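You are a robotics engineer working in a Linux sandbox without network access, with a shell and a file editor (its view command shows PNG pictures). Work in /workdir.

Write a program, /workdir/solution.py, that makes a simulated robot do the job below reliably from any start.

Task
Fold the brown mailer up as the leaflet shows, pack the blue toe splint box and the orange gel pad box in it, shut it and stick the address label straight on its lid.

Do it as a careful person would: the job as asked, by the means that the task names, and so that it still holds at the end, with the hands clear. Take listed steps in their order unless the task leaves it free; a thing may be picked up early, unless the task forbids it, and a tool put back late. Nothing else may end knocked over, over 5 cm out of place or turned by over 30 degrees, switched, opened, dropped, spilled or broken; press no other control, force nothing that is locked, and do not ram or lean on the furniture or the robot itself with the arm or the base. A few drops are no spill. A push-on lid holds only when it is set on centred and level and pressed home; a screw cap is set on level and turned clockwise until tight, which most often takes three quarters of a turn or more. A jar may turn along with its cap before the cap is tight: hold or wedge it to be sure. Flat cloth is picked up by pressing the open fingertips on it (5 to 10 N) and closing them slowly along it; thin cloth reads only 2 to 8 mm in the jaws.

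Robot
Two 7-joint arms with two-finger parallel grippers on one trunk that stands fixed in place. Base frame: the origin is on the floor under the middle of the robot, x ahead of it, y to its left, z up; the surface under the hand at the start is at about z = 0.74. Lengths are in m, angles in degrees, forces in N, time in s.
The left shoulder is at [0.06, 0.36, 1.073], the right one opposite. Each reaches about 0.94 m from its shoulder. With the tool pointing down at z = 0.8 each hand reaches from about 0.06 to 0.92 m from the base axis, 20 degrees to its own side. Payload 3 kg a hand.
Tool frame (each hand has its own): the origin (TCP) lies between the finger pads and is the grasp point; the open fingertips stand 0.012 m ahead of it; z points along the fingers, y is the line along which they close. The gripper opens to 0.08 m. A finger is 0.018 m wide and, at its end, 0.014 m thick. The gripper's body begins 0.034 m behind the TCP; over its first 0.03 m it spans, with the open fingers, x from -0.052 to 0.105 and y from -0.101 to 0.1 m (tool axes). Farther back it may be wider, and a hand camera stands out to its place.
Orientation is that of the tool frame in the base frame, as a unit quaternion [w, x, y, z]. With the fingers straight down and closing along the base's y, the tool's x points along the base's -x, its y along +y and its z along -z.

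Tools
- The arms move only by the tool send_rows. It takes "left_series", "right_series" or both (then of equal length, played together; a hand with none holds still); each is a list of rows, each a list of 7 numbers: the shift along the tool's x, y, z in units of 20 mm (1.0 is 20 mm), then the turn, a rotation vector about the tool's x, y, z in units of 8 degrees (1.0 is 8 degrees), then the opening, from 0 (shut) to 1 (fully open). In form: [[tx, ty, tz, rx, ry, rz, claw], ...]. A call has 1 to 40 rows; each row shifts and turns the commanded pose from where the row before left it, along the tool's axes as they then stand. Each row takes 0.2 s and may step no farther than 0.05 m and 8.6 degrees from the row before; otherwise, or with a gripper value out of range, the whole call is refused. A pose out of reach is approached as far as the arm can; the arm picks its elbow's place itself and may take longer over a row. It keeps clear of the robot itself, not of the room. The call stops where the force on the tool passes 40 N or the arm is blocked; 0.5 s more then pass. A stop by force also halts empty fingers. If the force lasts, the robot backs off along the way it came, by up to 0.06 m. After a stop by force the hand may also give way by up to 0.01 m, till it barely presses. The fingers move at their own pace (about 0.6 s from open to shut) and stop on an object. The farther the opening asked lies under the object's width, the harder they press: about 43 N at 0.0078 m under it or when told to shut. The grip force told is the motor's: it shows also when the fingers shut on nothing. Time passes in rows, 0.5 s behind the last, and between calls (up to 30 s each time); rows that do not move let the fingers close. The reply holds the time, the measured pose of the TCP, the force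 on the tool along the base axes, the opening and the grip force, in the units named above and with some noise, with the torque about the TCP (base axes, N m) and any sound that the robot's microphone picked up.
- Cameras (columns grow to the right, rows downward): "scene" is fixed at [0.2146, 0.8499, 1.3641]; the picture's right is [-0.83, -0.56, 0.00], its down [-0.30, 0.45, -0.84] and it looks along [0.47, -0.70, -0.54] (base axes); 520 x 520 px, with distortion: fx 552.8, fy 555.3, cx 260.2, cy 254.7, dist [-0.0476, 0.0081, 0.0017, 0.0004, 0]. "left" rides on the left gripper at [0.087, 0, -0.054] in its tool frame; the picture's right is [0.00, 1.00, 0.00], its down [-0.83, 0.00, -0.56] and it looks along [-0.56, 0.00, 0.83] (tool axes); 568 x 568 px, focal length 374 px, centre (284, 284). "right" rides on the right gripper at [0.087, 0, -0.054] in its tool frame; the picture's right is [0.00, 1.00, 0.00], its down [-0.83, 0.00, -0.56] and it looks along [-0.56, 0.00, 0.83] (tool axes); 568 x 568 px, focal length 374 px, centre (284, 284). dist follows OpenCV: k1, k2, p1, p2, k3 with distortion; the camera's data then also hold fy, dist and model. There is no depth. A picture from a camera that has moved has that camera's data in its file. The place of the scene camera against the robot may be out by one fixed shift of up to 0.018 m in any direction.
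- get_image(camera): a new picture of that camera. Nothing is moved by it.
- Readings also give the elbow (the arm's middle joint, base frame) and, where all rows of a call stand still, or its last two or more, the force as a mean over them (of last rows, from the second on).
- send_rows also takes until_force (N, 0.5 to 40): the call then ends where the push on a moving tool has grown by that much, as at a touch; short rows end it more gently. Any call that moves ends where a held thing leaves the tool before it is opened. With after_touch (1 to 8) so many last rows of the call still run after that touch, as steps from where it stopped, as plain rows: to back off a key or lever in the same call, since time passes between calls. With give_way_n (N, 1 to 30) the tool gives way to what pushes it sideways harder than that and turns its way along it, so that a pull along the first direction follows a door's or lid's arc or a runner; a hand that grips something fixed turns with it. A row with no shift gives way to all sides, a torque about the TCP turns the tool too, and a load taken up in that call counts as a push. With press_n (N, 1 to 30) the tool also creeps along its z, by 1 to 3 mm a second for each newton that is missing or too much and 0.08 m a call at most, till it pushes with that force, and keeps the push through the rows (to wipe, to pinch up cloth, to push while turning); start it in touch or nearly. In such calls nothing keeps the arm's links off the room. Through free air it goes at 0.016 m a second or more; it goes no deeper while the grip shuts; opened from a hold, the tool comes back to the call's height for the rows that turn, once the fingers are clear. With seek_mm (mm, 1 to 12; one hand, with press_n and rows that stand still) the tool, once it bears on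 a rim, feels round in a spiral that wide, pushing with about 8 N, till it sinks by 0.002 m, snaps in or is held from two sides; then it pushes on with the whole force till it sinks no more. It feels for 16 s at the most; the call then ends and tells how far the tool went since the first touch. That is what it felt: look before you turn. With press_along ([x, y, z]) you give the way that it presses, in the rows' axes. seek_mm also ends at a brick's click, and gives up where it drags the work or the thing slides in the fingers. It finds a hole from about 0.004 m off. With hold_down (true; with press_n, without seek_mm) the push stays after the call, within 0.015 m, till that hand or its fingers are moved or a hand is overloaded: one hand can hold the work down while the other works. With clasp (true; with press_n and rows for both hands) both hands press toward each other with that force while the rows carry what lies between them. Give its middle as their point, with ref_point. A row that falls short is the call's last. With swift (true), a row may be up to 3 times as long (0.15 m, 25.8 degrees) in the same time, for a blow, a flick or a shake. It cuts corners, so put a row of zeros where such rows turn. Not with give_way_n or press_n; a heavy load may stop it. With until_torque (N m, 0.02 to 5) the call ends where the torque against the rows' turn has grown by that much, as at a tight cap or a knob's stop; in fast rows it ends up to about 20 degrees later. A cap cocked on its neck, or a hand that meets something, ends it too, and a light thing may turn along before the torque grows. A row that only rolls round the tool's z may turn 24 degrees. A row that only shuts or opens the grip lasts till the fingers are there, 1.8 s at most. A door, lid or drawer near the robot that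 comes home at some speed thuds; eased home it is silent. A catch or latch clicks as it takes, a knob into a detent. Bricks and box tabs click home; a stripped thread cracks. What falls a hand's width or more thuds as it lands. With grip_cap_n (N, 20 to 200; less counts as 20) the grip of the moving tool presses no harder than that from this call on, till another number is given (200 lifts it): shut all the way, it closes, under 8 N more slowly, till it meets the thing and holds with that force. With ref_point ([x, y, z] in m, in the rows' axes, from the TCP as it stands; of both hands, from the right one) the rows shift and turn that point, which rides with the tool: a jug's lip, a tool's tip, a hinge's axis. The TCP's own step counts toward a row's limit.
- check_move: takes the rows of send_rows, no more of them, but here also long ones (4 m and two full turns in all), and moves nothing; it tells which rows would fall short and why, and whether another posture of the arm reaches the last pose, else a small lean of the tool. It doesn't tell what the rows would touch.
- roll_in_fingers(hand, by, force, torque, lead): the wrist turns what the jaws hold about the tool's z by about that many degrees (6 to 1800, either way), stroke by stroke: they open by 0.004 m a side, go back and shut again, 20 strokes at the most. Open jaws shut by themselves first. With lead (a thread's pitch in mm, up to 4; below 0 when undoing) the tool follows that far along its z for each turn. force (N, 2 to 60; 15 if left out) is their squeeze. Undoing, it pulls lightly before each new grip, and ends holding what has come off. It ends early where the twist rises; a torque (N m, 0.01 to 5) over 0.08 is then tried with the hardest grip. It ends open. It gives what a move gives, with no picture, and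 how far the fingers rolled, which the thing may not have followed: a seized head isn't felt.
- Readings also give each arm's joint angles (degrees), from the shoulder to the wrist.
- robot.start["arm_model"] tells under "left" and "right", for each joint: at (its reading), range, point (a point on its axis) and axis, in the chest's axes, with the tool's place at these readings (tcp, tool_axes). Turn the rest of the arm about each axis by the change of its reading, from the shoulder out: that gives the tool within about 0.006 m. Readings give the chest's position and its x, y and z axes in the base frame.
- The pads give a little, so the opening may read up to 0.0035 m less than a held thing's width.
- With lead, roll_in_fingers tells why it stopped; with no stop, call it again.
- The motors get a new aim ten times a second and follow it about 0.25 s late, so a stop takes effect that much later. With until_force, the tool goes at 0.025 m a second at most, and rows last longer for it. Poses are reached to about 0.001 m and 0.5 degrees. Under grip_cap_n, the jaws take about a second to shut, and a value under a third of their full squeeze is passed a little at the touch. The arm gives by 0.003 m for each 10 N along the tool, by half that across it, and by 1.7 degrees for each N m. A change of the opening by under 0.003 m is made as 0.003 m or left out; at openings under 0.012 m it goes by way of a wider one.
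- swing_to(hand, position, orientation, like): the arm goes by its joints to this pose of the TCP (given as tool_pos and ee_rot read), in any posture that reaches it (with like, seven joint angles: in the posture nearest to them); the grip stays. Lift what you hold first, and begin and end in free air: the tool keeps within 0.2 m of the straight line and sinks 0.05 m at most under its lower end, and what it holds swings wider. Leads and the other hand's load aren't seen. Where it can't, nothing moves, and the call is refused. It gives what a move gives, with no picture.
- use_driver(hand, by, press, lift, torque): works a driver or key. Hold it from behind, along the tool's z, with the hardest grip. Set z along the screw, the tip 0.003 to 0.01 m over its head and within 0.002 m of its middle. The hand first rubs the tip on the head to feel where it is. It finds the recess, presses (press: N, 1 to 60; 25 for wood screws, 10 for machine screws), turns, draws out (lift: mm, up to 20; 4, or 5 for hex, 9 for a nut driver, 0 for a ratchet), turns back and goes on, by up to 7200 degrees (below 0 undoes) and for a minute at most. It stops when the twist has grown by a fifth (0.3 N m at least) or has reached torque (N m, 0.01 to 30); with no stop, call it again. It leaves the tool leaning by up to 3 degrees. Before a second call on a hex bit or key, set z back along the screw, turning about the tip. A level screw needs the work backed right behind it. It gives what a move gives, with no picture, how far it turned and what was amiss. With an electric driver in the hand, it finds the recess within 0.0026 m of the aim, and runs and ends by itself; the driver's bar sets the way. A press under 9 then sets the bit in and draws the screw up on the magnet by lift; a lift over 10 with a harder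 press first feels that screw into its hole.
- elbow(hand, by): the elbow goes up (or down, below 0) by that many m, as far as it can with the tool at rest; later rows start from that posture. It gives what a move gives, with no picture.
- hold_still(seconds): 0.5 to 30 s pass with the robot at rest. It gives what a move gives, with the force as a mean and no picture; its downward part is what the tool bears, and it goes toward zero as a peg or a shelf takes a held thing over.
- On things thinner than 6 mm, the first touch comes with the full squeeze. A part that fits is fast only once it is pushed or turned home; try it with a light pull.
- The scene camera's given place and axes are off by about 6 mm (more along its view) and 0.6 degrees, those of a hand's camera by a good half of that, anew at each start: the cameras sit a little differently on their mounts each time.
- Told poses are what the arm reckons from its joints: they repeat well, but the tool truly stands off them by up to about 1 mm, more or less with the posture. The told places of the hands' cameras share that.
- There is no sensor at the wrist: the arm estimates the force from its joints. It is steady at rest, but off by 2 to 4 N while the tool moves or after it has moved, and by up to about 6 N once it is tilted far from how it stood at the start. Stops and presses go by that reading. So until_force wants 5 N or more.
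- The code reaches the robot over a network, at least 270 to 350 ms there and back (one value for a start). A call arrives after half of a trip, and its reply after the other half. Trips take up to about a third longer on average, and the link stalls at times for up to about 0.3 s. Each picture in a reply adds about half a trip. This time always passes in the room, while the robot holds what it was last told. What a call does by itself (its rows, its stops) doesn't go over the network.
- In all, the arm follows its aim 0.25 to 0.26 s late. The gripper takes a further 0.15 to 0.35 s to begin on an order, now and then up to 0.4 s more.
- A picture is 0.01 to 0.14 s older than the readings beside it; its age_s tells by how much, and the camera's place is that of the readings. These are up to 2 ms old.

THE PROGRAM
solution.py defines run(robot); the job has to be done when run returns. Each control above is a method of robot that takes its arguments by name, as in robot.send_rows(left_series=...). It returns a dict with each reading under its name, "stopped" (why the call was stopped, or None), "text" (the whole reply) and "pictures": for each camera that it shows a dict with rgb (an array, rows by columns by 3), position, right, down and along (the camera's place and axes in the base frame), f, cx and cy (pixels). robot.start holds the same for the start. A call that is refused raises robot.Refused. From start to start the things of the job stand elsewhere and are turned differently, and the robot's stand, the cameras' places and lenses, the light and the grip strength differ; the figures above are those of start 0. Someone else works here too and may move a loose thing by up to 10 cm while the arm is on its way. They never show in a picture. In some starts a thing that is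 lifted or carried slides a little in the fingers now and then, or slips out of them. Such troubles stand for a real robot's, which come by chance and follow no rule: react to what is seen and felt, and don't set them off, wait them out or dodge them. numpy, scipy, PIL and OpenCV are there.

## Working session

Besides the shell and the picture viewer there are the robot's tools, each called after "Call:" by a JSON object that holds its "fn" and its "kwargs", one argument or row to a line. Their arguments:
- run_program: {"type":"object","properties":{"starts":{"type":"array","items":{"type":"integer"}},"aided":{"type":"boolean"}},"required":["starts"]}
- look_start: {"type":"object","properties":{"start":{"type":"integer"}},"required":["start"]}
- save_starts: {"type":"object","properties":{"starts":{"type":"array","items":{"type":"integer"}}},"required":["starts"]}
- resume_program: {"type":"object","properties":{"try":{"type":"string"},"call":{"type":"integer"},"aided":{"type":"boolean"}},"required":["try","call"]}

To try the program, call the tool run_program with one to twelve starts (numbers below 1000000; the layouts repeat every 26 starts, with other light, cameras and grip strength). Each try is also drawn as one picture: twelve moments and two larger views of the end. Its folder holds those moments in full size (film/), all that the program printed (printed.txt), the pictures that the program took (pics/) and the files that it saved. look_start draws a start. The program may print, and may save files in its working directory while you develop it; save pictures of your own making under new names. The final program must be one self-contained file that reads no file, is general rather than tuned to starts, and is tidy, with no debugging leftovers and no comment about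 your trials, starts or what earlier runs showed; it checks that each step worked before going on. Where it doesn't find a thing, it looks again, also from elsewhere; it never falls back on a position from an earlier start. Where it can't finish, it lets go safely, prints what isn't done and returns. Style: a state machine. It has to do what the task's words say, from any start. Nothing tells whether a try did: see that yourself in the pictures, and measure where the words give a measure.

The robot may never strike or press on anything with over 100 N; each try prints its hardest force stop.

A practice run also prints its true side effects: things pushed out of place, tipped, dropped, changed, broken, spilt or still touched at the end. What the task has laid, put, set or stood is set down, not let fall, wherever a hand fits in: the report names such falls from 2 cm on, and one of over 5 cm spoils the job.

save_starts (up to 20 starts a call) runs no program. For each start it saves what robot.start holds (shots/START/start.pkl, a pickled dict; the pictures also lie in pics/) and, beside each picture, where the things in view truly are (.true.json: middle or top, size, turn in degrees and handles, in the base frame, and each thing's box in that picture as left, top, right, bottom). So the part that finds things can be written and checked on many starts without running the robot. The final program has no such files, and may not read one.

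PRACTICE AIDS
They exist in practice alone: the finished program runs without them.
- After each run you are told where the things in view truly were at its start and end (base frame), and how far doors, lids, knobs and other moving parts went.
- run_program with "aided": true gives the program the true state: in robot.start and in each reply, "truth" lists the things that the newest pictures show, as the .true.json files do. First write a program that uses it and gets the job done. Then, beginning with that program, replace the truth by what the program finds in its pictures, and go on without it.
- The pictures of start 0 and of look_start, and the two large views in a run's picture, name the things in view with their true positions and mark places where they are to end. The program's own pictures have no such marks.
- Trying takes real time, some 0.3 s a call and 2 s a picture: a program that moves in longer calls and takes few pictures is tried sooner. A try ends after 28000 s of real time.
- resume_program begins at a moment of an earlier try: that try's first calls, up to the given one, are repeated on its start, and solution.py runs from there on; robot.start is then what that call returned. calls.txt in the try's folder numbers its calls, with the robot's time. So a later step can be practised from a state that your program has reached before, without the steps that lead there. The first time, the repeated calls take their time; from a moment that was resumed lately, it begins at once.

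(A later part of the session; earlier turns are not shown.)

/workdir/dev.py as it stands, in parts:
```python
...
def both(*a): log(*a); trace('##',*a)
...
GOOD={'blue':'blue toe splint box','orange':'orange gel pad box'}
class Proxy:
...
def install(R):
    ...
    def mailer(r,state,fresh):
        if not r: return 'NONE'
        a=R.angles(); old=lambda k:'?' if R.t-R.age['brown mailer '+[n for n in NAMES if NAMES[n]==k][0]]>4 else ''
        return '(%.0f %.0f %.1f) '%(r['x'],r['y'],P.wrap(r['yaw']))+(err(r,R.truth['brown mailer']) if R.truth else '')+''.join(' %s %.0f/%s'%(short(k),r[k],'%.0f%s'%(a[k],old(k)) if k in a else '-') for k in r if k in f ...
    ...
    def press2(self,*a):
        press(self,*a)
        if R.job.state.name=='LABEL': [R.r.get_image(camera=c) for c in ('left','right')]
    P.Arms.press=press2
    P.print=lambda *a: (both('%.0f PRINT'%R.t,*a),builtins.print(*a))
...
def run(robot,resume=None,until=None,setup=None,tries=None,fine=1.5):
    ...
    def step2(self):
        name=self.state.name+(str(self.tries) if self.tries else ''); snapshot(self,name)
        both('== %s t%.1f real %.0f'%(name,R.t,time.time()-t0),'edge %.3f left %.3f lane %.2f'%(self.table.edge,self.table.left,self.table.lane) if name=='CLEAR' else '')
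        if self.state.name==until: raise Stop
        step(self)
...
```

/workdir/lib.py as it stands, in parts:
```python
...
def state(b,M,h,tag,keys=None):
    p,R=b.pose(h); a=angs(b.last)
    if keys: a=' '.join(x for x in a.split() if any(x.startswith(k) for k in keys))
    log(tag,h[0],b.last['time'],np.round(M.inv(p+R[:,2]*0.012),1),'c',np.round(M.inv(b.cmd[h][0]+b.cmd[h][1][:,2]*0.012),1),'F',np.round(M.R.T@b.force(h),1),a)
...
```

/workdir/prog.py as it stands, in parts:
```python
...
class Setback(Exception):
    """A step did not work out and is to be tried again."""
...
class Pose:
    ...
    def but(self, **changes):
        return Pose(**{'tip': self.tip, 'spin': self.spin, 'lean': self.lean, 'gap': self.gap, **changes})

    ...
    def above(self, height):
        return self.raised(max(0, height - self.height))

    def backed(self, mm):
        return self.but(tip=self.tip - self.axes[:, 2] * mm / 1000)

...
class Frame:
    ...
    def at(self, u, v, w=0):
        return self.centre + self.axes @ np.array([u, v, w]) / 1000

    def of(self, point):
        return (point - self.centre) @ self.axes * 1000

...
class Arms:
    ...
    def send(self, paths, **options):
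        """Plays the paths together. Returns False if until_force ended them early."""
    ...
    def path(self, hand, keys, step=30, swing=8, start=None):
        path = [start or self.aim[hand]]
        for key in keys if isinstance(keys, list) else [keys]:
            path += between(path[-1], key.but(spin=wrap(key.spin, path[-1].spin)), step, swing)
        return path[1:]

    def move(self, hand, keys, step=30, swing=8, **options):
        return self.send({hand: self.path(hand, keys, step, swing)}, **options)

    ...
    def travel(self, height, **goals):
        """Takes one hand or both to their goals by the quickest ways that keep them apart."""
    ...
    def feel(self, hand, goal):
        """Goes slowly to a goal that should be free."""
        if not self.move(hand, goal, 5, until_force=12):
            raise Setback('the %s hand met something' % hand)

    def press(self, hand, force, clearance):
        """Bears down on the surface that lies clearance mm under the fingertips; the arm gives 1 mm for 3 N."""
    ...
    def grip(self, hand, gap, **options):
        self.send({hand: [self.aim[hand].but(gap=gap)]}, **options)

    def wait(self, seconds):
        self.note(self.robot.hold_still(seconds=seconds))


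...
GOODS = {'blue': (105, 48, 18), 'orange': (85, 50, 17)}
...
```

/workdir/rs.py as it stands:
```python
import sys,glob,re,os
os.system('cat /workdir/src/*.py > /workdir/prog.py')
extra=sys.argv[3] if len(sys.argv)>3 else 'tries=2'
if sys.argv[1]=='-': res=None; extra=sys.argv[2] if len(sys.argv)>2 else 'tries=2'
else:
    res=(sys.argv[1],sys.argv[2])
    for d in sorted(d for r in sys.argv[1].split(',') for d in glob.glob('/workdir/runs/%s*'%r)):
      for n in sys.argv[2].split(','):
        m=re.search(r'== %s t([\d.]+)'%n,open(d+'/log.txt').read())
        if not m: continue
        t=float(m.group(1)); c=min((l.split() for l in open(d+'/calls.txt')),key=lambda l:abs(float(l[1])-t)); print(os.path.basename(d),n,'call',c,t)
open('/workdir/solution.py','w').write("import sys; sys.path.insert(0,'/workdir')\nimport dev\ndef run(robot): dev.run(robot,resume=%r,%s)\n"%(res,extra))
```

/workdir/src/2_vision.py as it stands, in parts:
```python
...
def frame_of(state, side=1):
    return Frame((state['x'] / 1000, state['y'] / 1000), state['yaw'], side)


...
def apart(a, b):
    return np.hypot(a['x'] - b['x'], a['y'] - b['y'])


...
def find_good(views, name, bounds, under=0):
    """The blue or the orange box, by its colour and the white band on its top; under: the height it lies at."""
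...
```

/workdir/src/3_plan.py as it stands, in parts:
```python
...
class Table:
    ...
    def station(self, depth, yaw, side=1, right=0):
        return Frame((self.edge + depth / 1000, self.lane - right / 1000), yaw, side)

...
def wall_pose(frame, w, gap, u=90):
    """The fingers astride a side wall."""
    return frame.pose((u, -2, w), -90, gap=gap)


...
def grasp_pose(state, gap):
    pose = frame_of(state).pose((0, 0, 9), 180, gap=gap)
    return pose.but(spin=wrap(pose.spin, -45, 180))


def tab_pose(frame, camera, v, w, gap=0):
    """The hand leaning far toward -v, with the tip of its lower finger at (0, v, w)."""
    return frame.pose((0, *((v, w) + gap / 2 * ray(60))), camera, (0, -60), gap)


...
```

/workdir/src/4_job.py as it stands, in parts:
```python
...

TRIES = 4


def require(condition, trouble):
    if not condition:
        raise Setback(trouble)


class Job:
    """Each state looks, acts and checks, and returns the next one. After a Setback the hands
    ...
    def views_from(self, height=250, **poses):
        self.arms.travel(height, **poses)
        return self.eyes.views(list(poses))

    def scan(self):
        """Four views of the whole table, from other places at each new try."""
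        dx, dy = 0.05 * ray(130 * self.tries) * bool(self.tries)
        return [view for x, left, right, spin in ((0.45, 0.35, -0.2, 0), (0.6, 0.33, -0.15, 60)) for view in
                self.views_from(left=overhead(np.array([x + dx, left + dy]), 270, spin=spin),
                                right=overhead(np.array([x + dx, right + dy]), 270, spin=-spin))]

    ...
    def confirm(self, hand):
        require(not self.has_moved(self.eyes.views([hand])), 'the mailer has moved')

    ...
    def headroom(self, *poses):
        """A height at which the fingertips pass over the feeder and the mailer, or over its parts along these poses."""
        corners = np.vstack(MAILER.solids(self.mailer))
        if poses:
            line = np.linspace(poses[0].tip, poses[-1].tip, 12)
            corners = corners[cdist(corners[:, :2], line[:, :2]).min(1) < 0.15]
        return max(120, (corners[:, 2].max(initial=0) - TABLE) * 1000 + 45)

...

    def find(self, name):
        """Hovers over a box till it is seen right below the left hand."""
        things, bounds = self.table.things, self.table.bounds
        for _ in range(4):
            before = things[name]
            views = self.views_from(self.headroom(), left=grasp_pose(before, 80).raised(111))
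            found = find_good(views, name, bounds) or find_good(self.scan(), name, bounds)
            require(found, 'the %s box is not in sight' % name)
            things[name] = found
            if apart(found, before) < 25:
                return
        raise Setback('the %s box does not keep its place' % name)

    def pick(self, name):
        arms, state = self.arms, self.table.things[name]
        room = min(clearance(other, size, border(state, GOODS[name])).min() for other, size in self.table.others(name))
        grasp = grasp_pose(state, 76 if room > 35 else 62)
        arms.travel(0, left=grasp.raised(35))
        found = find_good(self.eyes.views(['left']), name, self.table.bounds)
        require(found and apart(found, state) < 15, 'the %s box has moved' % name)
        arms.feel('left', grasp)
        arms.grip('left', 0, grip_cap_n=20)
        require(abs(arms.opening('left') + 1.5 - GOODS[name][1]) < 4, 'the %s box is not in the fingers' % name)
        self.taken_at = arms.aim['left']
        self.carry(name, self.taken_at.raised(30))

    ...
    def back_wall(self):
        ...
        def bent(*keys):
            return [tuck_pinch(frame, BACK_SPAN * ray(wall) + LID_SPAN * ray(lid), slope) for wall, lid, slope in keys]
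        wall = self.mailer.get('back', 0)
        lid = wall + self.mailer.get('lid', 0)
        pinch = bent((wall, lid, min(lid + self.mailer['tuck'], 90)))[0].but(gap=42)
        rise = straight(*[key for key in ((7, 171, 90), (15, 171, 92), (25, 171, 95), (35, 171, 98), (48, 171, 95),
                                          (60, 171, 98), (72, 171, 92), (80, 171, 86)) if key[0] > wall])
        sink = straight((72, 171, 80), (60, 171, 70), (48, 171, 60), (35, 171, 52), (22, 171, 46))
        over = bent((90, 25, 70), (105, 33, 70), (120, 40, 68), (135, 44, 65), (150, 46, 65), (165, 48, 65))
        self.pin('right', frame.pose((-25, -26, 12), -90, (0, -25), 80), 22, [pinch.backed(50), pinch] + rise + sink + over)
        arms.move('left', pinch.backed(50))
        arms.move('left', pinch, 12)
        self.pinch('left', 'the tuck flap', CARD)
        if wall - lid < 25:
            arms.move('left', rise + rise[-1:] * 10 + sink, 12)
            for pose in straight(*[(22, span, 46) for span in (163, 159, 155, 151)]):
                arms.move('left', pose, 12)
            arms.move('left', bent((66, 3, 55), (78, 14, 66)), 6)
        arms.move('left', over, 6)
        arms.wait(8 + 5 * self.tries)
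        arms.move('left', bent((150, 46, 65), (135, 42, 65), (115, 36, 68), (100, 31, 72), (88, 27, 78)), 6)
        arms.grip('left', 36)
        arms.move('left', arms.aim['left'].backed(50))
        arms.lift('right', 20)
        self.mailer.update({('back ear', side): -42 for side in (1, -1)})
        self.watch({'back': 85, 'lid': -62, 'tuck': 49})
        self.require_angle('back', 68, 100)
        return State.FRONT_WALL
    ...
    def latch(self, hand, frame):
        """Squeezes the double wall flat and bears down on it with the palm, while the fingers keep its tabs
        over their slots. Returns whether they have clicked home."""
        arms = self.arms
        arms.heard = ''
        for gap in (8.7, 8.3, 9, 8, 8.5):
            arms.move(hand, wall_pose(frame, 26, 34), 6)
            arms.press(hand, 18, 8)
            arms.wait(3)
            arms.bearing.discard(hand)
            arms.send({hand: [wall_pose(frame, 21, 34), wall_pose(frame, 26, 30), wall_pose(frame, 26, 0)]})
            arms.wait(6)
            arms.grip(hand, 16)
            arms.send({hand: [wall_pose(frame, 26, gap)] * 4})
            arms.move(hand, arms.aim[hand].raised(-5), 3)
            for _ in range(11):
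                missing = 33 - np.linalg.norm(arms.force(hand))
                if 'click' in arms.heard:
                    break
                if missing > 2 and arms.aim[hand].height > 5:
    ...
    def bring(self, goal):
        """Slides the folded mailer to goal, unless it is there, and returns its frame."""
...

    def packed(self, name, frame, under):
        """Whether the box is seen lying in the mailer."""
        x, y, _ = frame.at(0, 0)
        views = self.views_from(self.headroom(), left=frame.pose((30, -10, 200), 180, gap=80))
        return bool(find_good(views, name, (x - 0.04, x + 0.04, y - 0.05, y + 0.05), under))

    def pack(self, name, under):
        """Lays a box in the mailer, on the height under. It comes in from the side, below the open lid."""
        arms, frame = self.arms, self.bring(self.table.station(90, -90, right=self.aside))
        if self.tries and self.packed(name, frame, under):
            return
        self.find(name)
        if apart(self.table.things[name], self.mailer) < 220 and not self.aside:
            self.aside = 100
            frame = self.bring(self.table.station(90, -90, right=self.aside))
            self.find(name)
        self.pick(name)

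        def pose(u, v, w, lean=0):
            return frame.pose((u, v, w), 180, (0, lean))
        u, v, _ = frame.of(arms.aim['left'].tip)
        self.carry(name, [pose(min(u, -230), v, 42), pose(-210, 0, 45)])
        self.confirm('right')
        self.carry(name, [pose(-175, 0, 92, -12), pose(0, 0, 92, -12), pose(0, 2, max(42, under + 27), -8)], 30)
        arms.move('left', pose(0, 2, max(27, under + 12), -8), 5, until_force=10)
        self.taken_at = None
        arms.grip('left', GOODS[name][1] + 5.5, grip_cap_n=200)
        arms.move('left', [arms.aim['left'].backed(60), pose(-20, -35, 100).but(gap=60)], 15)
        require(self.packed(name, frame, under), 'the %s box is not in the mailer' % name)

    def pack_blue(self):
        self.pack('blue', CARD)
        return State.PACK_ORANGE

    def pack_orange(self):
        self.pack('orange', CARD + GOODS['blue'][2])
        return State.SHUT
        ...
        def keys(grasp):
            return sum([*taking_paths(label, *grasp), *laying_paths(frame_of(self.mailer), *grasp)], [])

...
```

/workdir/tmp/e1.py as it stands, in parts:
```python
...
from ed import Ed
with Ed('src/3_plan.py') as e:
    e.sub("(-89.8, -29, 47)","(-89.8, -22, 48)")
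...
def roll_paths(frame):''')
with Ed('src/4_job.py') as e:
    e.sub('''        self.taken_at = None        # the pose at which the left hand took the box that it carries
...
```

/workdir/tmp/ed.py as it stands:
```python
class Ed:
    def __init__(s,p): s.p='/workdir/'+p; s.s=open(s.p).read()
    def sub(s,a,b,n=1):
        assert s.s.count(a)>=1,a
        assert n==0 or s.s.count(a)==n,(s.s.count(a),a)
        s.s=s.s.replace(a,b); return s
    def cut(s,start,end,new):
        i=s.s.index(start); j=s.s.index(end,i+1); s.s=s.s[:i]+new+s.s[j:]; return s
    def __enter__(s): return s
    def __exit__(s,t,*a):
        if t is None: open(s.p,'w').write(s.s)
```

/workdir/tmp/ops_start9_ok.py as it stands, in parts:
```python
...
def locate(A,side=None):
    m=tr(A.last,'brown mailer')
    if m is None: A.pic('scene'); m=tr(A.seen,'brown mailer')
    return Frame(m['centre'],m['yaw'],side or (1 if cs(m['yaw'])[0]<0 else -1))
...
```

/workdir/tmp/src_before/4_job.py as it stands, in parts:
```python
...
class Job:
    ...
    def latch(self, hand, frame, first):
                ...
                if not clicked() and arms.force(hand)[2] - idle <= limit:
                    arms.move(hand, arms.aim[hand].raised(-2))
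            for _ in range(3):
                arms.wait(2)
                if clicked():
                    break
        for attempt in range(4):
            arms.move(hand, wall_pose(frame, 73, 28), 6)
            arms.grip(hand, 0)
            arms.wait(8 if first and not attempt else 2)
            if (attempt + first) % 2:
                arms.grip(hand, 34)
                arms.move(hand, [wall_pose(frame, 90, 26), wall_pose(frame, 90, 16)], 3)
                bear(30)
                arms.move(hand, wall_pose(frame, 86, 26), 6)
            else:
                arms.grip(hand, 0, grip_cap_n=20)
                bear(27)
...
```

```bash
cd /workdir && python3 - <<'E'
import sys; sys.path.insert(0,'tmp')
from ed import Ed
with Ed('src/4_job.py') as e:
    e.cut("    def find(self, name):","    def pick(self, name):",'''    def locate(self, name):
        """Hovers over a box till it is seen right below the left hand. Returns whether that came about."""
        things, bounds = self.table.things, self.table.bounds
        for _ in range(4):
            before, hover = things[name], grasp_pose(things[name], 80)
            views = self.views_from(self.headroom(), left=hover.above(self.headroom(hover)))
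            found = find_good(views, name, bounds) or find_good(self.scan(), name, bounds)
            if not found:
                break
            things[name] = found
            if apart(found, before) < 25:
                return True
        return False

    def find(self, name):
        require(self.locate(name), 'the %s box is not in sight' % name)

''')
    e.cut("    def packed(self, name, frame, under):","    def pack_blue(self):",'''    def packed(self, name, frame, under):
        """Whether the box is seen lying in the mailer."""
        x, y, _ = frame.at(0, 0)
        views = self.views_from(self.headroom(), left=frame.pose((30, -10, 200), 180, gap=80))
        return bool(find_good(views, name, (x - 0.04, x + 0.04, y - 0.05, y + 0.05), under))

    def make_room(self):
        """Slides the mailer away from a box that lies or leans beside it, and pushes one that hangs on its rim in."""
        self.aside = 100
        frame = self.bring(self.table.station(90, -90, right=self.aside))
        self.arms.travel(self.headroom(), left=packing_pose(frame, -155, 0, 120, -12))
        self.arms.feel('left', packing_pose(frame, -155, 0, 68, -12))
        self.arms.move('left', packing_pose(frame, -62, 0, 68, -12), 5, until_force=12)
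        self.arms.move('left', self.arms.aim['left'].backed(50))
        return frame

    def pack(self, name, under):
        """Lays a box in the mailer, on the height under. It comes in from the side, below the open lid."""
        arms, frame = self.arms, self.bring(self.table.station(90, -90, right=self.aside))
        if not self.locate(name) or apart(self.table.things[name], self.mailer) < 220:
            frame = self.make_room()
            if self.packed(name, frame, under):
                return
            self.find(name)
        self.pick(name)
        pose, (u, v, _) = partial(packing_pose, frame), frame.of(arms.aim['left'].tip)
        self.carry(name, [pose(min(u, -230), v, 42), pose(-210, 0, 45)])
        self.confirm('right')
        self.carry(name, [pose(-175, 0, 92, -12), pose(0, 0, 92, -12), pose(0, 2, max(42, under + 27), -8)], 36)
        arms.move('left', pose(0, 2, max(27, under + 12), -8), 5, until_force=10)
        self.taken_at = None
        arms.grip('left', GOODS[name][1] + 5.5, grip_cap_n=200)
        arms.move('left', [arms.aim['left'].backed(60), pose(-20, -35, 100).but(gap=60)], 15)
        require(self.packed(name, frame, under), 'the %s box is not in the mailer' % name)

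''')
    e.sub("(165, 48, 65))","(TEST['wall'], TEST['wall'] / 7.5 + 26, 65))")
    e.sub("arms.wait(8 + 5 * self.tries)","[arms.wait(s) for s in TEST['hold']]")
    e.sub("for gap in (8.7, 8.3, 9, 8, 8.5):","for gap in TEST['gaps']:")
    e.sub("""            arms.press(hand, 18, 8)
            arms.wait(3)
            arms.bearing.discard(hand)
            arms.send({hand: [wall_pose(frame, 21, 34), wall_pose(frame, 26, 30), wall_pose(frame, 26, 0)]})
""","""            arms.grip(hand, 0)
""")
    e.sub("TRIES = 4\n","TRIES = 4\nTEST = {'wall': 165, 'hold': [8], 'gaps': (8.7, 8.3, 9, 8, 8.5)}\n")
with Ed('src/3_plan.py') as e:
    e.sub("def tab_pose(","def packing_pose(frame, u, v, w, lean=0):\n    return frame.pose((u, v, w), 180, (0, lean))\n\n\ndef tab_pose(")
E
cat > tmp/x10.py <<'E'
YAW={80:0,-163:1,-105:2,-81.1:4,-126:5,95:6,-8:7,-167:8,-81.2:9,-85:10,86:11,-56:12}
m=R.truth['brown mailer']; y=round(m['yaw']); k=YAW.get(y,4 if m['centre'][1]<0 else 9) if y in YAW or y==-81 else 3
G=(9.2,8.7,9,8.3,8.5); H=(8.7,8.3,9,8,8.5)
V={0:(165,[30],G,None),1:(170,[8],G,('blue',-120)),2:(170,[30],G,('blue',-60)),4:(165,[30,30],G,None),5:(170,[30],H,('orange',-115)),6:(174,[30],G,('orange',-65)),
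   7:(170,[30],G,None),8:(165,[30],H,('blue',-15)),9:(170,[30,30],G,('blue',-100)),10:(165,[30],G,('blue',-78)),11:(170,[30],G,('orange',-100)),12:(170,[30],G,('orange',-80)),3:(170,[30],G,None)}[k]
both('variant',k,V); P.TEST.update(wall=V[0],hold=V[1],gaps=V[2])
if V[3]:
    carry=P.Job.carry; done=[]
    def carry2(self,name,keys,step=20):
        if step==36 and name==V[3][0] and not done:
            done.append(1); fr=P.frame_of(self.mailer)
            self.arms.move('left',[keys[0],P.packing_pose(fr,V[3][1],0,92,-12)]); self.arms.grip('left',58); self.arms.wait(1)
            R.get_image(camera='right'); both('dropped',R.truth.get(name+(' toe splint box' if name=='blue' else ' gel pad box')))
            self.taken_at=None; raise P.Setback('made-up slip')
        return carry(self,name,keys,step)
    P.Job.carry=carry2
E
python3 - <<'E'
import re
s=open('/workdir/dev.py').read()
s=s.replace("""        if R.job.state.name=='LABEL': [R.r.get_image(camera=c) for c in ('left','right')]\n""","")
s=s.replace("""        if self.state.name==until: raise Stop""","""        if self.state.name in('PACK_ORANGE','SHUT'): both(*[(n,R.truth[g]['centre'],R.truth[g]['yaw'],R.truth[g].get('tilt')) for n,g in GOOD.items() if g in R.truth])\n        if self.state.name==until: raise Stop""")
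open('/workdir/dev.py','w').write(s)
E
./mk.sh 1; python3 rs.py - "tries=3,setup='x10',fine=1.1"; cat solution.py
```

```text
1 lane 0.10 t 901 pics 55 {} l-124>(85 108)+0 c101 r152 0.3s | l-124>(155 0)-107 c104 r0 0.0s | l124>(155 0)-7 c104 r0 0.0s | l124>(32 0)-90 c97 r0 0.0s
     WIl0 WIr-0 WIr16 WIl8 WIl0 WIr-0 WIl21 WIr-1 WIl0 WIr-0 TUl0 TUr-0 TUr12 TUl44 TUl0 TUr-0 BAr33 BAl10 BAl0 BAr-0 FRl8 FRr-24 FRl0 FRr-0 LEr54 LEl1 LEl0 LEl-2 LEl0 LE
     WINGS AA 44 r.block/l6 L42,26,-8,115,5,40,-58 R3,-4,25,131,2,53,-63 41
     WINGS limit left 7 10,-5,8,167,68,27,-136 71
     FRONT_WALL left lid 6 cam 293
     LEFT_EARS HH 10 body/block 377
     RIGHT_EARS HH 10 block/body 447
     PACK_BLUE left lid 6 fing+ 678
     PACK_ORANGE left lid 6 fing+ 706
     SHUT AA 53 l.body/w L8,8,13,141,63,35,-35 R29,46,5,98,78,35,-124 764
     LABEL right lid 4 pad+ 852
     DAB sw right low -22 pad- 900
     DAB sw right lid 7 body 900
     DAB sw right feeder 27 cam 900
import sys; sys.path.insert(0,'/workdir')
import dev
def run(robot): dev.run(robot,resume=None,tries=3,setup='x10',fine=1.1)
```

Call:
{"fn": "run_program", "kwargs": {
  "starts": [26,27,28,30,31,32,33,34,35,36,37,38],
  "aided": true
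}}

```text
start 26: the program ran to its end; ended at 1076 s after 472 calls; force stops 0; side effects: none; picture: runs/085_start26/film.png
truly, at the start (base frame, m): brown mailer middle [0.694, 0.113, 0.741], turned 80.0 degrees; blue toe splint box middle [0.656, 0.538, 0.749], turned -137.0 degrees; brown mailer inside top [0.69, 0.114, 0.743], turned 80.0 degrees; orange gel pad box middle [0.532, 0.385, 0.748], turned 79.0 degrees; address label middle [0.759, -0.125, 0.815], turned -103.0 degrees; brown mailer left lid wing middle [0.505, 0.041, 0.741], turned to 0.0 degrees (shut 90.0, open 0.0); brown mailer left back ear middle [0.59, 0.015, 0.741], turned to 0.0 degrees (shut 90.0, open 0.0); brown mailer left inner wall middle [0.661, -0.075, 0.741], turned to 0.0 degrees (shut 90.0, open 0.0); brown mailer left wall top middle [0.666, -0.042, 0.741], turned to 0.0 degrees (shut 90.0, open 0.0); brown mailer right lid wing middle [0.542, 0.246, 0.741], turned to 0.0 degrees (shut 90.0, open 0.0); brown mailer left outer wall middle [0.672, -0.009, 0.741], turned to -0.0 degrees (shut 90.0, open 0.0); brown mailer tuck flap middle [0.444, 0.158, 0.741], turned to -0.0 degrees (shut 90.0, open 0.0); brown mailer lid middle [0.524, 0.144, 0.741], turned to -0.0 degrees (shut 90.0, open 0.0); brown mailer back wall middle [0.608, 0.129, 0.741], turned to -0.0 degrees (shut 90.0, open 0.0); brown mailer right back ear middle [0.63, 0.241, 0.741], turned to 0.0 degrees (shut 90.0, open 0.0); brown mailer left front ear middle [0.758, -0.015, 0.741], turned to -0.0 degrees (shut 90.0, open 0.0)
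truly, at the end (base frame, m): brown mailer middle [0.53, 0.095, 0.741], turned 0.0 degrees; address label middle [0.53, 0.095, 0.802], turned 0.0 degrees; brown mailer front wall middle [0.53, 0.038, 0.772], turned to 89.3 degrees (shut 90.0, open 0.0); brown mailer tuck flap middle [0.53, 0.041, 0.771], turned to 88.2 degrees (shut 90.0, open 0.0); brown mailer lid middle [0.53, 0.096, 0.8], turned to 91.3 degrees (shut 90.0, open 0.0); brown mailer right wall top middle [0.62, 0.095, 0.803], turned to 81.8 degrees (shut 90.0, open 0.0); brown mailer left wall top middle [0.439, 0.095, 0.803], turned to 88.3 degrees (shut 90.0, open 0.0); brown mailer right lid wing middle [0.612, 0.096, 0.778], turned to 89.0 degrees (shut 90.0, open 0.0); brown mailer left lid wing middle [0.447, 0.096, 0.778], turned to 89.0 degrees (shut 90.0, open 0.0); brown mailer right inner wall middle [0.616, 0.095, 0.773], turned to 97.4 degrees (shut 90.0, open 0.0); brown mailer left inner wall middle [0.443, 0.095, 0.773], turned to 91.0 degrees (shut 90.0, open 0.0); brown mailer right outer wall middle [0.623, 0.095, 0.772], turned to 89.6 degrees (shut 90.0, open 0.0); brown mailer left outer wall middle [0.436, 0.095, 0.772], turned to 89.5 degrees (shut 90.0, open 0.0); brown mailer back wall middle [0.529, 0.151, 0.772], turned to 91.1 degrees (shut 90.0, open 0.0); label feeder middle [0.801, -0.135, 0.777], turned -103.0 degrees
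truly, parts that move: brown mailer left lid wing turns from 90 (shut) to 0 (open) degrees: 0 at the start, 0 to 149.7 on the way, 89 at the end; brown mailer left back ear turns from 90 (shut) to 0 (open) degrees: 0 at the start, -72.2 to 137.8 on the way, 89.5 at the end; brown mailer left inner wall turns from 90 (shut) to 0 (open) degrees: 0 at the start, 0 to 104.2 on the way, 91 at the end; brown mailer left wall top turns from 90 (shut) to 0 (open) degrees: 0 at the start, 0 to 99.1 on the way, 88.3 at the end; brown mailer right lid wing turns from 90 (shut) to 0 (open) degrees: 0 at the start, 0 to 149 on the way, 89 at the end; brown mailer left outer wall turns from 90 (shut) to 0 (open) degrees: -0 at the start, -0.5 to 90.4 on the way, 89.5 at the end; brown mailer tuck flap turns from 90 (shut) to 0 (open) degrees: -0 at the start, -0 to 160.6 on the way, 88.2 at the end; brown mailer lid turns from 90 (shut) to 0 (open) degrees: -0 at the start, -113.5 to 91.4 on the way, 91.3 at the end
Could not pack the toe splint box: the blue box slipped out of the fingers.
Could not pack the toe splint box: the blue box slipped out of the fingers.
The mailer is packed, shut and labelled.

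start 27: the program ran to its end; ended at 856 s after 372 calls; force stops 0; side effects: none; picture: runs/085_start27/film.png
truly, at the start (base frame, m): brown mailer middle [0.643, 0.233, 0.741], turned -163.0 degrees; blue toe splint box middle [0.581, 0.517, 0.749], turned -83.0 degrees; brown mailer inside top [0.644, 0.229, 0.743], turned -163.0 degrees; orange gel pad box middle [0.679, 0.519, 0.748], turned -63.0 degrees; address label middle [0.515, -0.281, 0.815], turned -116.0 degrees; brown mailer right lid wing middle [0.594, 0.036, 0.741], turned to 0.0 degrees (shut 90.0, open 0.0); brown mailer right back ear middle [0.559, 0.117, 0.741], turned to 0.0 degrees (shut 90.0, open 0.0); brown mailer right inner wall middle [0.461, 0.176, 0.741], turned to 0.0 degrees (shut 90.0, open 0.0); brown mailer right front ear middle [0.508, 0.281, 0.741], turned to -0.0 degrees (shut 90.0, open 0.0); brown mailer right wall top middle [0.492, 0.186, 0.741], turned to 0.0 degrees (shut 90.0, open 0.0); label feeder middle [0.554, -0.3, 0.777], turned -116.0 degrees; brown mailer tuck flap middle [0.718, -0.01, 0.741], turned to -0.0 degrees (shut 90.0, open 0.0); brown mailer lid middle [0.694, 0.068, 0.741], turned to -0.0 degrees (shut 90.0, open 0.0); brown mailer right outer wall middle [0.525, 0.196, 0.741], turned to -0.0 degrees (shut 90.0, open 0.0); brown mailer back wall middle [0.669, 0.149, 0.741], turned to -0.0 degrees (shut 90.0, open 0.0); brown mailer front wall middle [0.618, 0.315, 0.741], turned to 0.0 degrees (shut 90.0, open 0.0)
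truly, at the end (base frame, m): brown mailer middle [0.491, -0.001, 0.741], turned -90.0 degrees; blue toe splint box middle [0.493, 0.225, 0.783], turned -90.0 degrees; brown mailer inside top [0.495, -0.001, 0.743], turned -90.0 degrees; orange gel pad box middle [0.679, 0.519, 0.748], turned -63.0 degrees; address label middle [0.515, -0.281, 0.815], turned -116.0 degrees; brown mailer left wall top middle [0.491, 0.089, 0.803], turned to 89.6 degrees (shut 90.0, open 0.0); brown mailer left lid wing middle [0.59, 0.082, 0.845], turned to 86.4 degrees (shut 90.0, open 0.0); brown mailer left outer wall middle [0.491, 0.093, 0.772], turned to 89.5 degrees (shut 90.0, open 0.0); brown mailer left inner wall middle [0.491, 0.085, 0.773], turned to 89.7 degrees (shut 90.0, open 0.0); brown mailer left front ear middle [0.46, 0.089, 0.771], turned to 89.5 degrees (shut 90.0, open 0.0); brown mailer left back ear middle [0.523, 0.089, 0.771], turned to 89.5 degrees (shut 90.0, open 0.0); brown mailer right lid wing middle [0.59, -0.085, 0.845], turned to 86.0 degrees (shut 90.0, open 0.0); label feeder middle [0.554, -0.3, 0.777], turned -116.0 degrees; brown mailer right wall top middle [0.491, -0.091, 0.803], turned to 86.1 degrees (shut 90.0, open 0.0); brown mailer lid middle [0.599, -0.001, 0.824], turned to -65.8 degrees (shut 90.0, open 0.0); brown mailer right outer wall middle [0.491, -0.095, 0.772], turned to 89.6 degrees (shut 90.0, open 0.0)
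truly, parts that move: brown mailer right lid wing turns from 90 (shut) to 0 (open) degrees: 0 at the start, 0 to 148.3 on the way, 86 at the end; brown mailer right back ear turns from 90 (shut) to 0 (open) degrees: 0 at the start, -77.8 to 142.4 on the way, 89.5 at the end; brown mailer right inner wall turns from 90 (shut) to 0 (open) degrees: 0 at the start, 0 to 118.7 on the way, 93.2 at the end; brown mailer right front ear turns from 90 (shut) to 0 (open) degrees: -0 at the start, -0 to 146 on the way, 89.5 at the end; brown mailer right wall top turns from 90 (shut) to 0 (open) degrees: 0 at the start, 0 to 87.1 on the way, 86.1 at the end; brown mailer tuck flap turns from 90 (shut) to 0 (open) degrees: -0 at the start, -0 to 162.8 on the way, 48.8 at the end; brown mailer lid turns from 90 (shut) to 0 (open) degrees: -0 at the start, -116.1 to 3.8 on the way, -65.8 at the end; brown mailer right outer wall turns from 90 (shut) to 0 (open) degrees: -0 at the start, -0 to 90.4 on the way, 89.6 at the end
Could not pack the toe splint box: made-up slip.
Could not pack the toe splint box: the blue box has moved.
Could not pack the toe splint box: the blue box has moved.
Not done: pack the toe splint box; pack the gel pad box; shut the lid; lay the label on the lid; press the label down.

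start 28: the program ran to its end; ended at 1126 s after 494 calls; force stops 0; side effects: none; picture: runs/085_start28/film.png
truly, at the start (base frame, m): brown mailer middle [0.518, 0.1, 0.741], turned -105.0 degrees; blue toe splint box middle [0.509, 0.435, 0.749], turned -101.0 degrees; brown mailer inside top [0.522, 0.099, 0.743], turned -105.0 degrees; orange gel pad box middle [0.677, 0.452, 0.748], turned 94.0 degrees; address label middle [0.557, -0.3, 0.815], turned -86.0 degrees; brown mailer right outer wall middle [0.486, -0.019, 0.741], turned to -0.0 degrees (shut 90.0, open 0.0); brown mailer right wall top middle [0.477, -0.052, 0.741], turned to 0.0 degrees (shut 90.0, open 0.0); brown mailer right inner wall middle [0.468, -0.084, 0.741], turned to 0.0 degrees (shut 90.0, open 0.0); brown mailer right back ear middle [0.571, -0.033, 0.741], turned to 0.0 degrees (shut 90.0, open 0.0); brown mailer right front ear middle [0.405, 0.012, 0.741], turned to -0.0 degrees (shut 90.0, open 0.0); brown mailer back wall middle [0.602, 0.078, 0.741], turned to -0.0 degrees (shut 90.0, open 0.0); brown mailer front wall middle [0.435, 0.123, 0.741], turned to 0.0 degrees (shut 90.0, open 0.0); brown mailer right lid wing middle [0.658, -0.046, 0.741], turned to 0.0 degrees (shut 90.0, open 0.0); brown mailer left front ear middle [0.466, 0.234, 0.741], turned to -0.0 degrees (shut 90.0, open 0.0); brown mailer left inner wall middle [0.568, 0.285, 0.741], turned to 0.0 degrees (shut 90.0, open 0.0); brown mailer left wall top middle [0.56, 0.253, 0.741], turned to 0.0 degrees (shut 90.0, open 0.0)
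truly, at the end (base frame, m): brown mailer middle [0.529, 0.098, 0.741], turned -1.0 degrees; address label middle [0.529, 0.1, 0.802], turned -1.0 degrees; brown mailer front wall middle [0.529, 0.041, 0.772], turned to 89.3 degrees (shut 90.0, open 0.0); brown mailer tuck flap middle [0.529, 0.044, 0.771], turned to 88.3 degrees (shut 90.0, open 0.0); brown mailer lid middle [0.529, 0.098, 0.8], turned to 91.3 degrees (shut 90.0, open 0.0); brown mailer right wall top middle [0.619, 0.097, 0.803], turned to 78.6 degrees (shut 90.0, open 0.0); brown mailer left wall top middle [0.439, 0.099, 0.803], turned to 88.2 degrees (shut 90.0, open 0.0); brown mailer right lid wing middle [0.612, 0.098, 0.778], turned to 89.0 degrees (shut 90.0, open 0.0); brown mailer left lid wing middle [0.447, 0.099, 0.778], turned to 89.0 degrees (shut 90.0, open 0.0); brown mailer right inner wall middle [0.616, 0.097, 0.774], turned to 100.6 degrees (shut 90.0, open 0.0); brown mailer left inner wall middle [0.443, 0.099, 0.773], turned to 91.1 degrees (shut 90.0, open 0.0); brown mailer right outer wall middle [0.623, 0.097, 0.772], turned to 89.7 degrees (shut 90.0, open 0.0); brown mailer left outer wall middle [0.436, 0.099, 0.772], turned to 89.5 degrees (shut 90.0, open 0.0); brown mailer back wall middle [0.53, 0.154, 0.772], turned to 91.1 degrees (shut 90.0, open 0.0); label feeder middle [0.6, -0.297, 0.777], turned -86.0 degrees
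truly, parts that move: brown mailer right outer wall turns from 90 (shut) to 0 (open) degrees: -0 at the start, -0 to 90.4 on the way, 89.7 at the end; brown mailer right wall top turns from 90 (shut) to 0 (open) degrees: 0 at the start, 0 to 82.5 on the way, 78.6 at the end; brown mailer right inner wall turns from 90 (shut) to 0 (open) degrees: 0 at the start, 0 to 119.8 on the way, 100.6 at the end; brown mailer right back ear turns from 90 (shut) to 0 (open) degrees: 0 at the start, -69.9 to 134.8 on the way, 89.5 at the end; brown mailer right front ear turns from 90 (shut) to 0 (open) degrees: -0 at the start, -0 to 149.9 on the way, 89.5 at the end; brown mailer back wall turns from 90 (shut) to 0 (open) degrees: -0 at the start, -0 to 158.3 on the way, 91.1 at the end; brown mailer front wall turns from 90 (shut) to 0 (open) degrees: 0 at the start, 0 to 132 on the way, 89.3 at the end; brown mailer right lid wing turns from 90 (shut) to 0 (open) degrees: 0 at the start, 0 to 148.3 on the way, 89 at the end
Could not pack the toe splint box: made-up slip.
The mailer is packed, shut and labelled.

start 30: the program ran to its end; ended at 1098 s after 467 calls; force stops 0; side effects: none; picture: runs/085_start30/film.png
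truly, at the start (base frame, m): brown mailer middle [0.572, -0.092, 0.741], turned -81.0 degrees; blue toe splint box middle [0.551, 0.206, 0.749], turned -96.0 degrees; brown mailer inside top [0.576, -0.091, 0.743], turned -81.0 degrees; orange gel pad box middle [0.777, 0.248, 0.748], turned 157.0 degrees; address label middle [0.65, -0.422, 0.815], turned -107.0 degrees; brown mailer left inner wall middle [0.543, 0.097, 0.741], turned to 0.0 degrees (shut 90.0, open 0.0); brown mailer left wall top middle [0.548, 0.064, 0.741], turned to 0.0 degrees (shut 90.0, open 0.0); brown mailer left outer wall middle [0.553, 0.031, 0.741], turned to -0.0 degrees (shut 90.0, open 0.0); brown mailer left front ear middle [0.47, 0.008, 0.741], turned to -0.0 degrees (shut 90.0, open 0.0); brown mailer right front ear middle [0.506, -0.219, 0.741], turned to -0.0 degrees (shut 90.0, open 0.0); brown mailer left back ear middle [0.639, 0.035, 0.741], turned to 0.0 degrees (shut 90.0, open 0.0); brown mailer right outer wall middle [0.592, -0.214, 0.741], turned to -0.0 degrees (shut 90.0, open 0.0); brown mailer right wall top middle [0.597, -0.248, 0.741], turned to 0.0 degrees (shut 90.0, open 0.0); brown mailer front wall middle [0.487, -0.105, 0.741], turned to 0.0 degrees (shut 90.0, open 0.0); brown mailer right inner wall middle [0.602, -0.281, 0.741], turned to 0.0 degrees (shut 90.0, open 0.0); brown mailer left lid wing middle [0.727, 0.038, 0.741], turned to 0.0 degrees (shut 90.0, open 0.0)
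truly, at the end (base frame, m): brown mailer middle [0.574, 0.095, 0.741], turned -1.0 degrees; address label middle [0.572, 0.096, 0.802], turned -1.0 degrees; brown mailer front wall middle [0.573, 0.038, 0.772], turned to 89.3 degrees (shut 90.0, open 0.0); brown mailer tuck flap middle [0.573, 0.041, 0.771], turned to 88.3 degrees (shut 90.0, open 0.0); brown mailer lid middle [0.574, 0.095, 0.8], turned to 91.3 degrees (shut 90.0, open 0.0); brown mailer right wall top middle [0.664, 0.094, 0.803], turned to 78.3 degrees (shut 90.0, open 0.0); brown mailer left wall top middle [0.483, 0.096, 0.803], turned to 88.3 degrees (shut 90.0, open 0.0); brown mailer right lid wing middle [0.656, 0.094, 0.778], turned to 89.0 degrees (shut 90.0, open 0.0); brown mailer left lid wing middle [0.491, 0.097, 0.778], turned to 89.0 degrees (shut 90.0, open 0.0); brown mailer right inner wall middle [0.66, 0.094, 0.774], turned to 100.9 degrees (shut 90.0, open 0.0); brown mailer left inner wall middle [0.487, 0.096, 0.773], turned to 91.0 degrees (shut 90.0, open 0.0); brown mailer right outer wall middle [0.667, 0.094, 0.772], turned to 89.7 degrees (shut 90.0, open 0.0); brown mailer left outer wall middle [0.48, 0.096, 0.772], turned to 89.5 degrees (shut 90.0, open 0.0); brown mailer back wall middle [0.575, 0.151, 0.772], turned to 91.1 degrees (shut 90.0, open 0.0)
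truly, parts that move: brown mailer left inner wall turns from 90 (shut) to 0 (open) degrees: 0 at the start, 0 to 108.4 on the way, 91 at the end; brown mailer left wall top turns from 90 (shut) to 0 (open) degrees: 0 at the start, 0 to 98.2 on the way, 88.3 at the end; brown mailer left outer wall turns from 90 (shut) to 0 (open) degrees: -0 at the start, -0.5 to 90.4 on the way, 89.5 at the end; brown mailer left front ear turns from 90 (shut) to 0 (open) degrees: -0 at the start, -0 to 152.4 on the way, 89.5 at the end; brown mailer right front ear turns from 90 (shut) to 0 (open) degrees: -0 at the start, -0 to 147.6 on the way, 89.5 at the end; brown mailer left back ear turns from 90 (shut) to 0 (open) degrees: 0 at the start, -74.1 to 134.8 on the way, 89.5 at the end; brown mailer right outer wall turns from 90 (shut) to 0 (open) degrees: -0 at the start, -0 to 90.4 on the way, 89.7 at the end; brown mailer right wall top turns from 90 (shut) to 0 (open) degrees: 0 at the start, -0.1 to 82 on the way, 78.3 at the end
The mailer is packed, shut and labelled.

start 31: the program ran to its end; ended at 1154 s after 517 calls; force stops 0; side effects: none; picture: runs/085_start31/film.png
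truly, at the start (base frame, m): brown mailer middle [0.534, 0.105, 0.741], turned -126.0 degrees; blue toe splint box middle [0.542, 0.38, 0.749], turned -178.0 degrees; brown mailer inside top [0.537, 0.103, 0.743], turned -126.0 degrees; orange gel pad box middle [0.688, 0.383, 0.748], turned -164.0 degrees; address label middle [0.567, -0.317, 0.815], turned -54.0 degrees; label feeder middle [0.602, -0.292, 0.777], turned -54.0 degrees; brown mailer right lid wing middle [0.613, -0.081, 0.741], turned to 0.0 degrees (shut 90.0, open 0.0); brown mailer left front ear middle [0.532, 0.248, 0.741], turned to -0.0 degrees (shut 90.0, open 0.0); brown mailer tuck flap middle [0.74, -0.044, 0.741], turned to -0.0 degrees (shut 90.0, open 0.0); brown mailer right back ear middle [0.536, -0.038, 0.741], turned to 0.0 degrees (shut 90.0, open 0.0); brown mailer lid middle [0.674, 0.004, 0.741], turned to -0.0 degrees (shut 90.0, open 0.0); brown mailer left inner wall middle [0.646, 0.26, 0.741], turned to 0.0 degrees (shut 90.0, open 0.0); brown mailer left wall top middle [0.626, 0.233, 0.741], turned to 0.0 degrees (shut 90.0, open 0.0); brown mailer left outer wall middle [0.607, 0.206, 0.741], turned to -0.0 degrees (shut 90.0, open 0.0); brown mailer back wall middle [0.605, 0.054, 0.741], turned to -0.0 degrees (shut 90.0, open 0.0); brown mailer front wall middle [0.464, 0.156, 0.741], turned to 0.0 degrees (shut 90.0, open 0.0)
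truly, at the end (base frame, m): address label middle [0.523, 0.101, 0.802], turned 1.0 degrees; brown mailer front wall middle [0.523, 0.043, 0.772], turned to 89.3 degrees (shut 90.0, open 0.0); brown mailer tuck flap middle [0.523, 0.046, 0.771], turned to 88.3 degrees (shut 90.0, open 0.0); brown mailer lid middle [0.522, 0.1, 0.8], turned to 91.3 degrees (shut 90.0, open 0.0); brown mailer left wall top middle [0.432, 0.099, 0.803], turned to 88.1 degrees (shut 90.0, open 0.0); brown mailer right wall top middle [0.613, 0.101, 0.803], turned to 87.1 degrees (shut 90.0, open 0.0); brown mailer left lid wing middle [0.44, 0.1, 0.778], turned to 89.0 degrees (shut 90.0, open 0.0); brown mailer right lid wing middle [0.605, 0.102, 0.778], turned to 89.0 degrees (shut 90.0, open 0.0); brown mailer left inner wall middle [0.436, 0.099, 0.773], turned to 91.2 degrees (shut 90.0, open 0.0); brown mailer right inner wall middle [0.609, 0.101, 0.773], turned to 92.2 degrees (shut 90.0, open 0.0); brown mailer left outer wall middle [0.429, 0.099, 0.772], turned to 89.5 degrees (shut 90.0, open 0.0); brown mailer right outer wall middle [0.616, 0.101, 0.772], turned to 89.6 degrees (shut 90.0, open 0.0); brown mailer back wall middle [0.522, 0.156, 0.772], turned to 91.1 degrees (shut 90.0, open 0.0); label feeder middle [0.601, -0.292, 0.777], turned -54.0 degrees
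truly, parts that move: brown mailer right lid wing turns from 90 (shut) to 0 (open) degrees: 0 at the start, 0 to 149.3 on the way, 89 at the end; brown mailer left front ear turns from 90 (shut) to 0 (open) degrees: -0 at the start, -0 to 148.8 on the way, 89.5 at the end; brown mailer tuck flap turns from 90 (shut) to 0 (open) degrees: -0 at the start, -0 to 161.2 on the way, 88.3 at the end; brown mailer right back ear turns from 90 (shut) to 0 (open) degrees: 0 at the start, -78.6 to 132.5 on the way, 89.5 at the end; brown mailer lid turns from 90 (shut) to 0 (open) degrees: -0 at the start, -116.5 to 91.5 on the way, 91.3 at the end; brown mailer left inner wall turns from 90 (shut) to 0 (open) degrees: 0 at the start, 0 to 108.6 on the way, 91.2 at the end; brown mailer left wall top turns from 90 (shut) to 0 (open) degrees: 0 at the start, 0 to 99.3 on the way, 88.1 at the end; brown mailer left outer wall turns from 90 (shut) to 0 (open) degrees: -0 at the start, -0.3 to 90.4 on the way, 89.5 at the end
Could not pack the gel pad box: the orange box has moved.
Could not pack the gel pad box: made-up slip.
The mailer is packed, shut and labelled.

start 32: the program ran to its end; ended at 1095 s after 485 calls; force stops 1, the hardest at 40 N; side effects: none; picture: runs/085_start32/film.png
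truly, at the start (base frame, m): brown mailer middle [0.719, 0.047, 0.741], turned 95.0 degrees; blue toe splint box middle [0.546, 0.271, 0.749], turned -33.0 degrees; brown mailer inside top [0.715, 0.046, 0.743], turned 95.0 degrees; orange gel pad box middle [0.773, 0.339, 0.748], turned 51.0 degrees; address label middle [0.73, -0.329, 0.815], turned -58.0 degrees; brown mailer right lid wing middle [0.538, 0.136, 0.741], turned to 0.0 degrees (shut 90.0, open 0.0); label feeder middle [0.766, -0.306, 0.777], turned -58.0 degrees; brown mailer left lid wing middle [0.555, -0.072, 0.741], turned to 0.0 degrees (shut 90.0, open 0.0); brown mailer right back ear middle [0.624, 0.154, 0.741], turned to 0.0 degrees (shut 90.0, open 0.0); brown mailer left back ear middle [0.643, -0.075, 0.741], turned to 0.0 degrees (shut 90.0, open 0.0); brown mailer right inner wall middle [0.703, 0.237, 0.741], turned to 0.0 degrees (shut 90.0, open 0.0); brown mailer left inner wall middle [0.735, -0.144, 0.741], turned to 0.0 degrees (shut 90.0, open 0.0); brown mailer right wall top middle [0.706, 0.204, 0.741], turned to 0.0 degrees (shut 90.0, open 0.0); brown mailer left wall top middle [0.732, -0.111, 0.741], turned to 0.0 degrees (shut 90.0, open 0.0); brown mailer left outer wall middle [0.729, -0.077, 0.741], turned to -0.0 degrees (shut 90.0, open 0.0); brown mailer right outer wall middle [0.709, 0.17, 0.741], turned to -0.0 degrees (shut 90.0, open 0.0)
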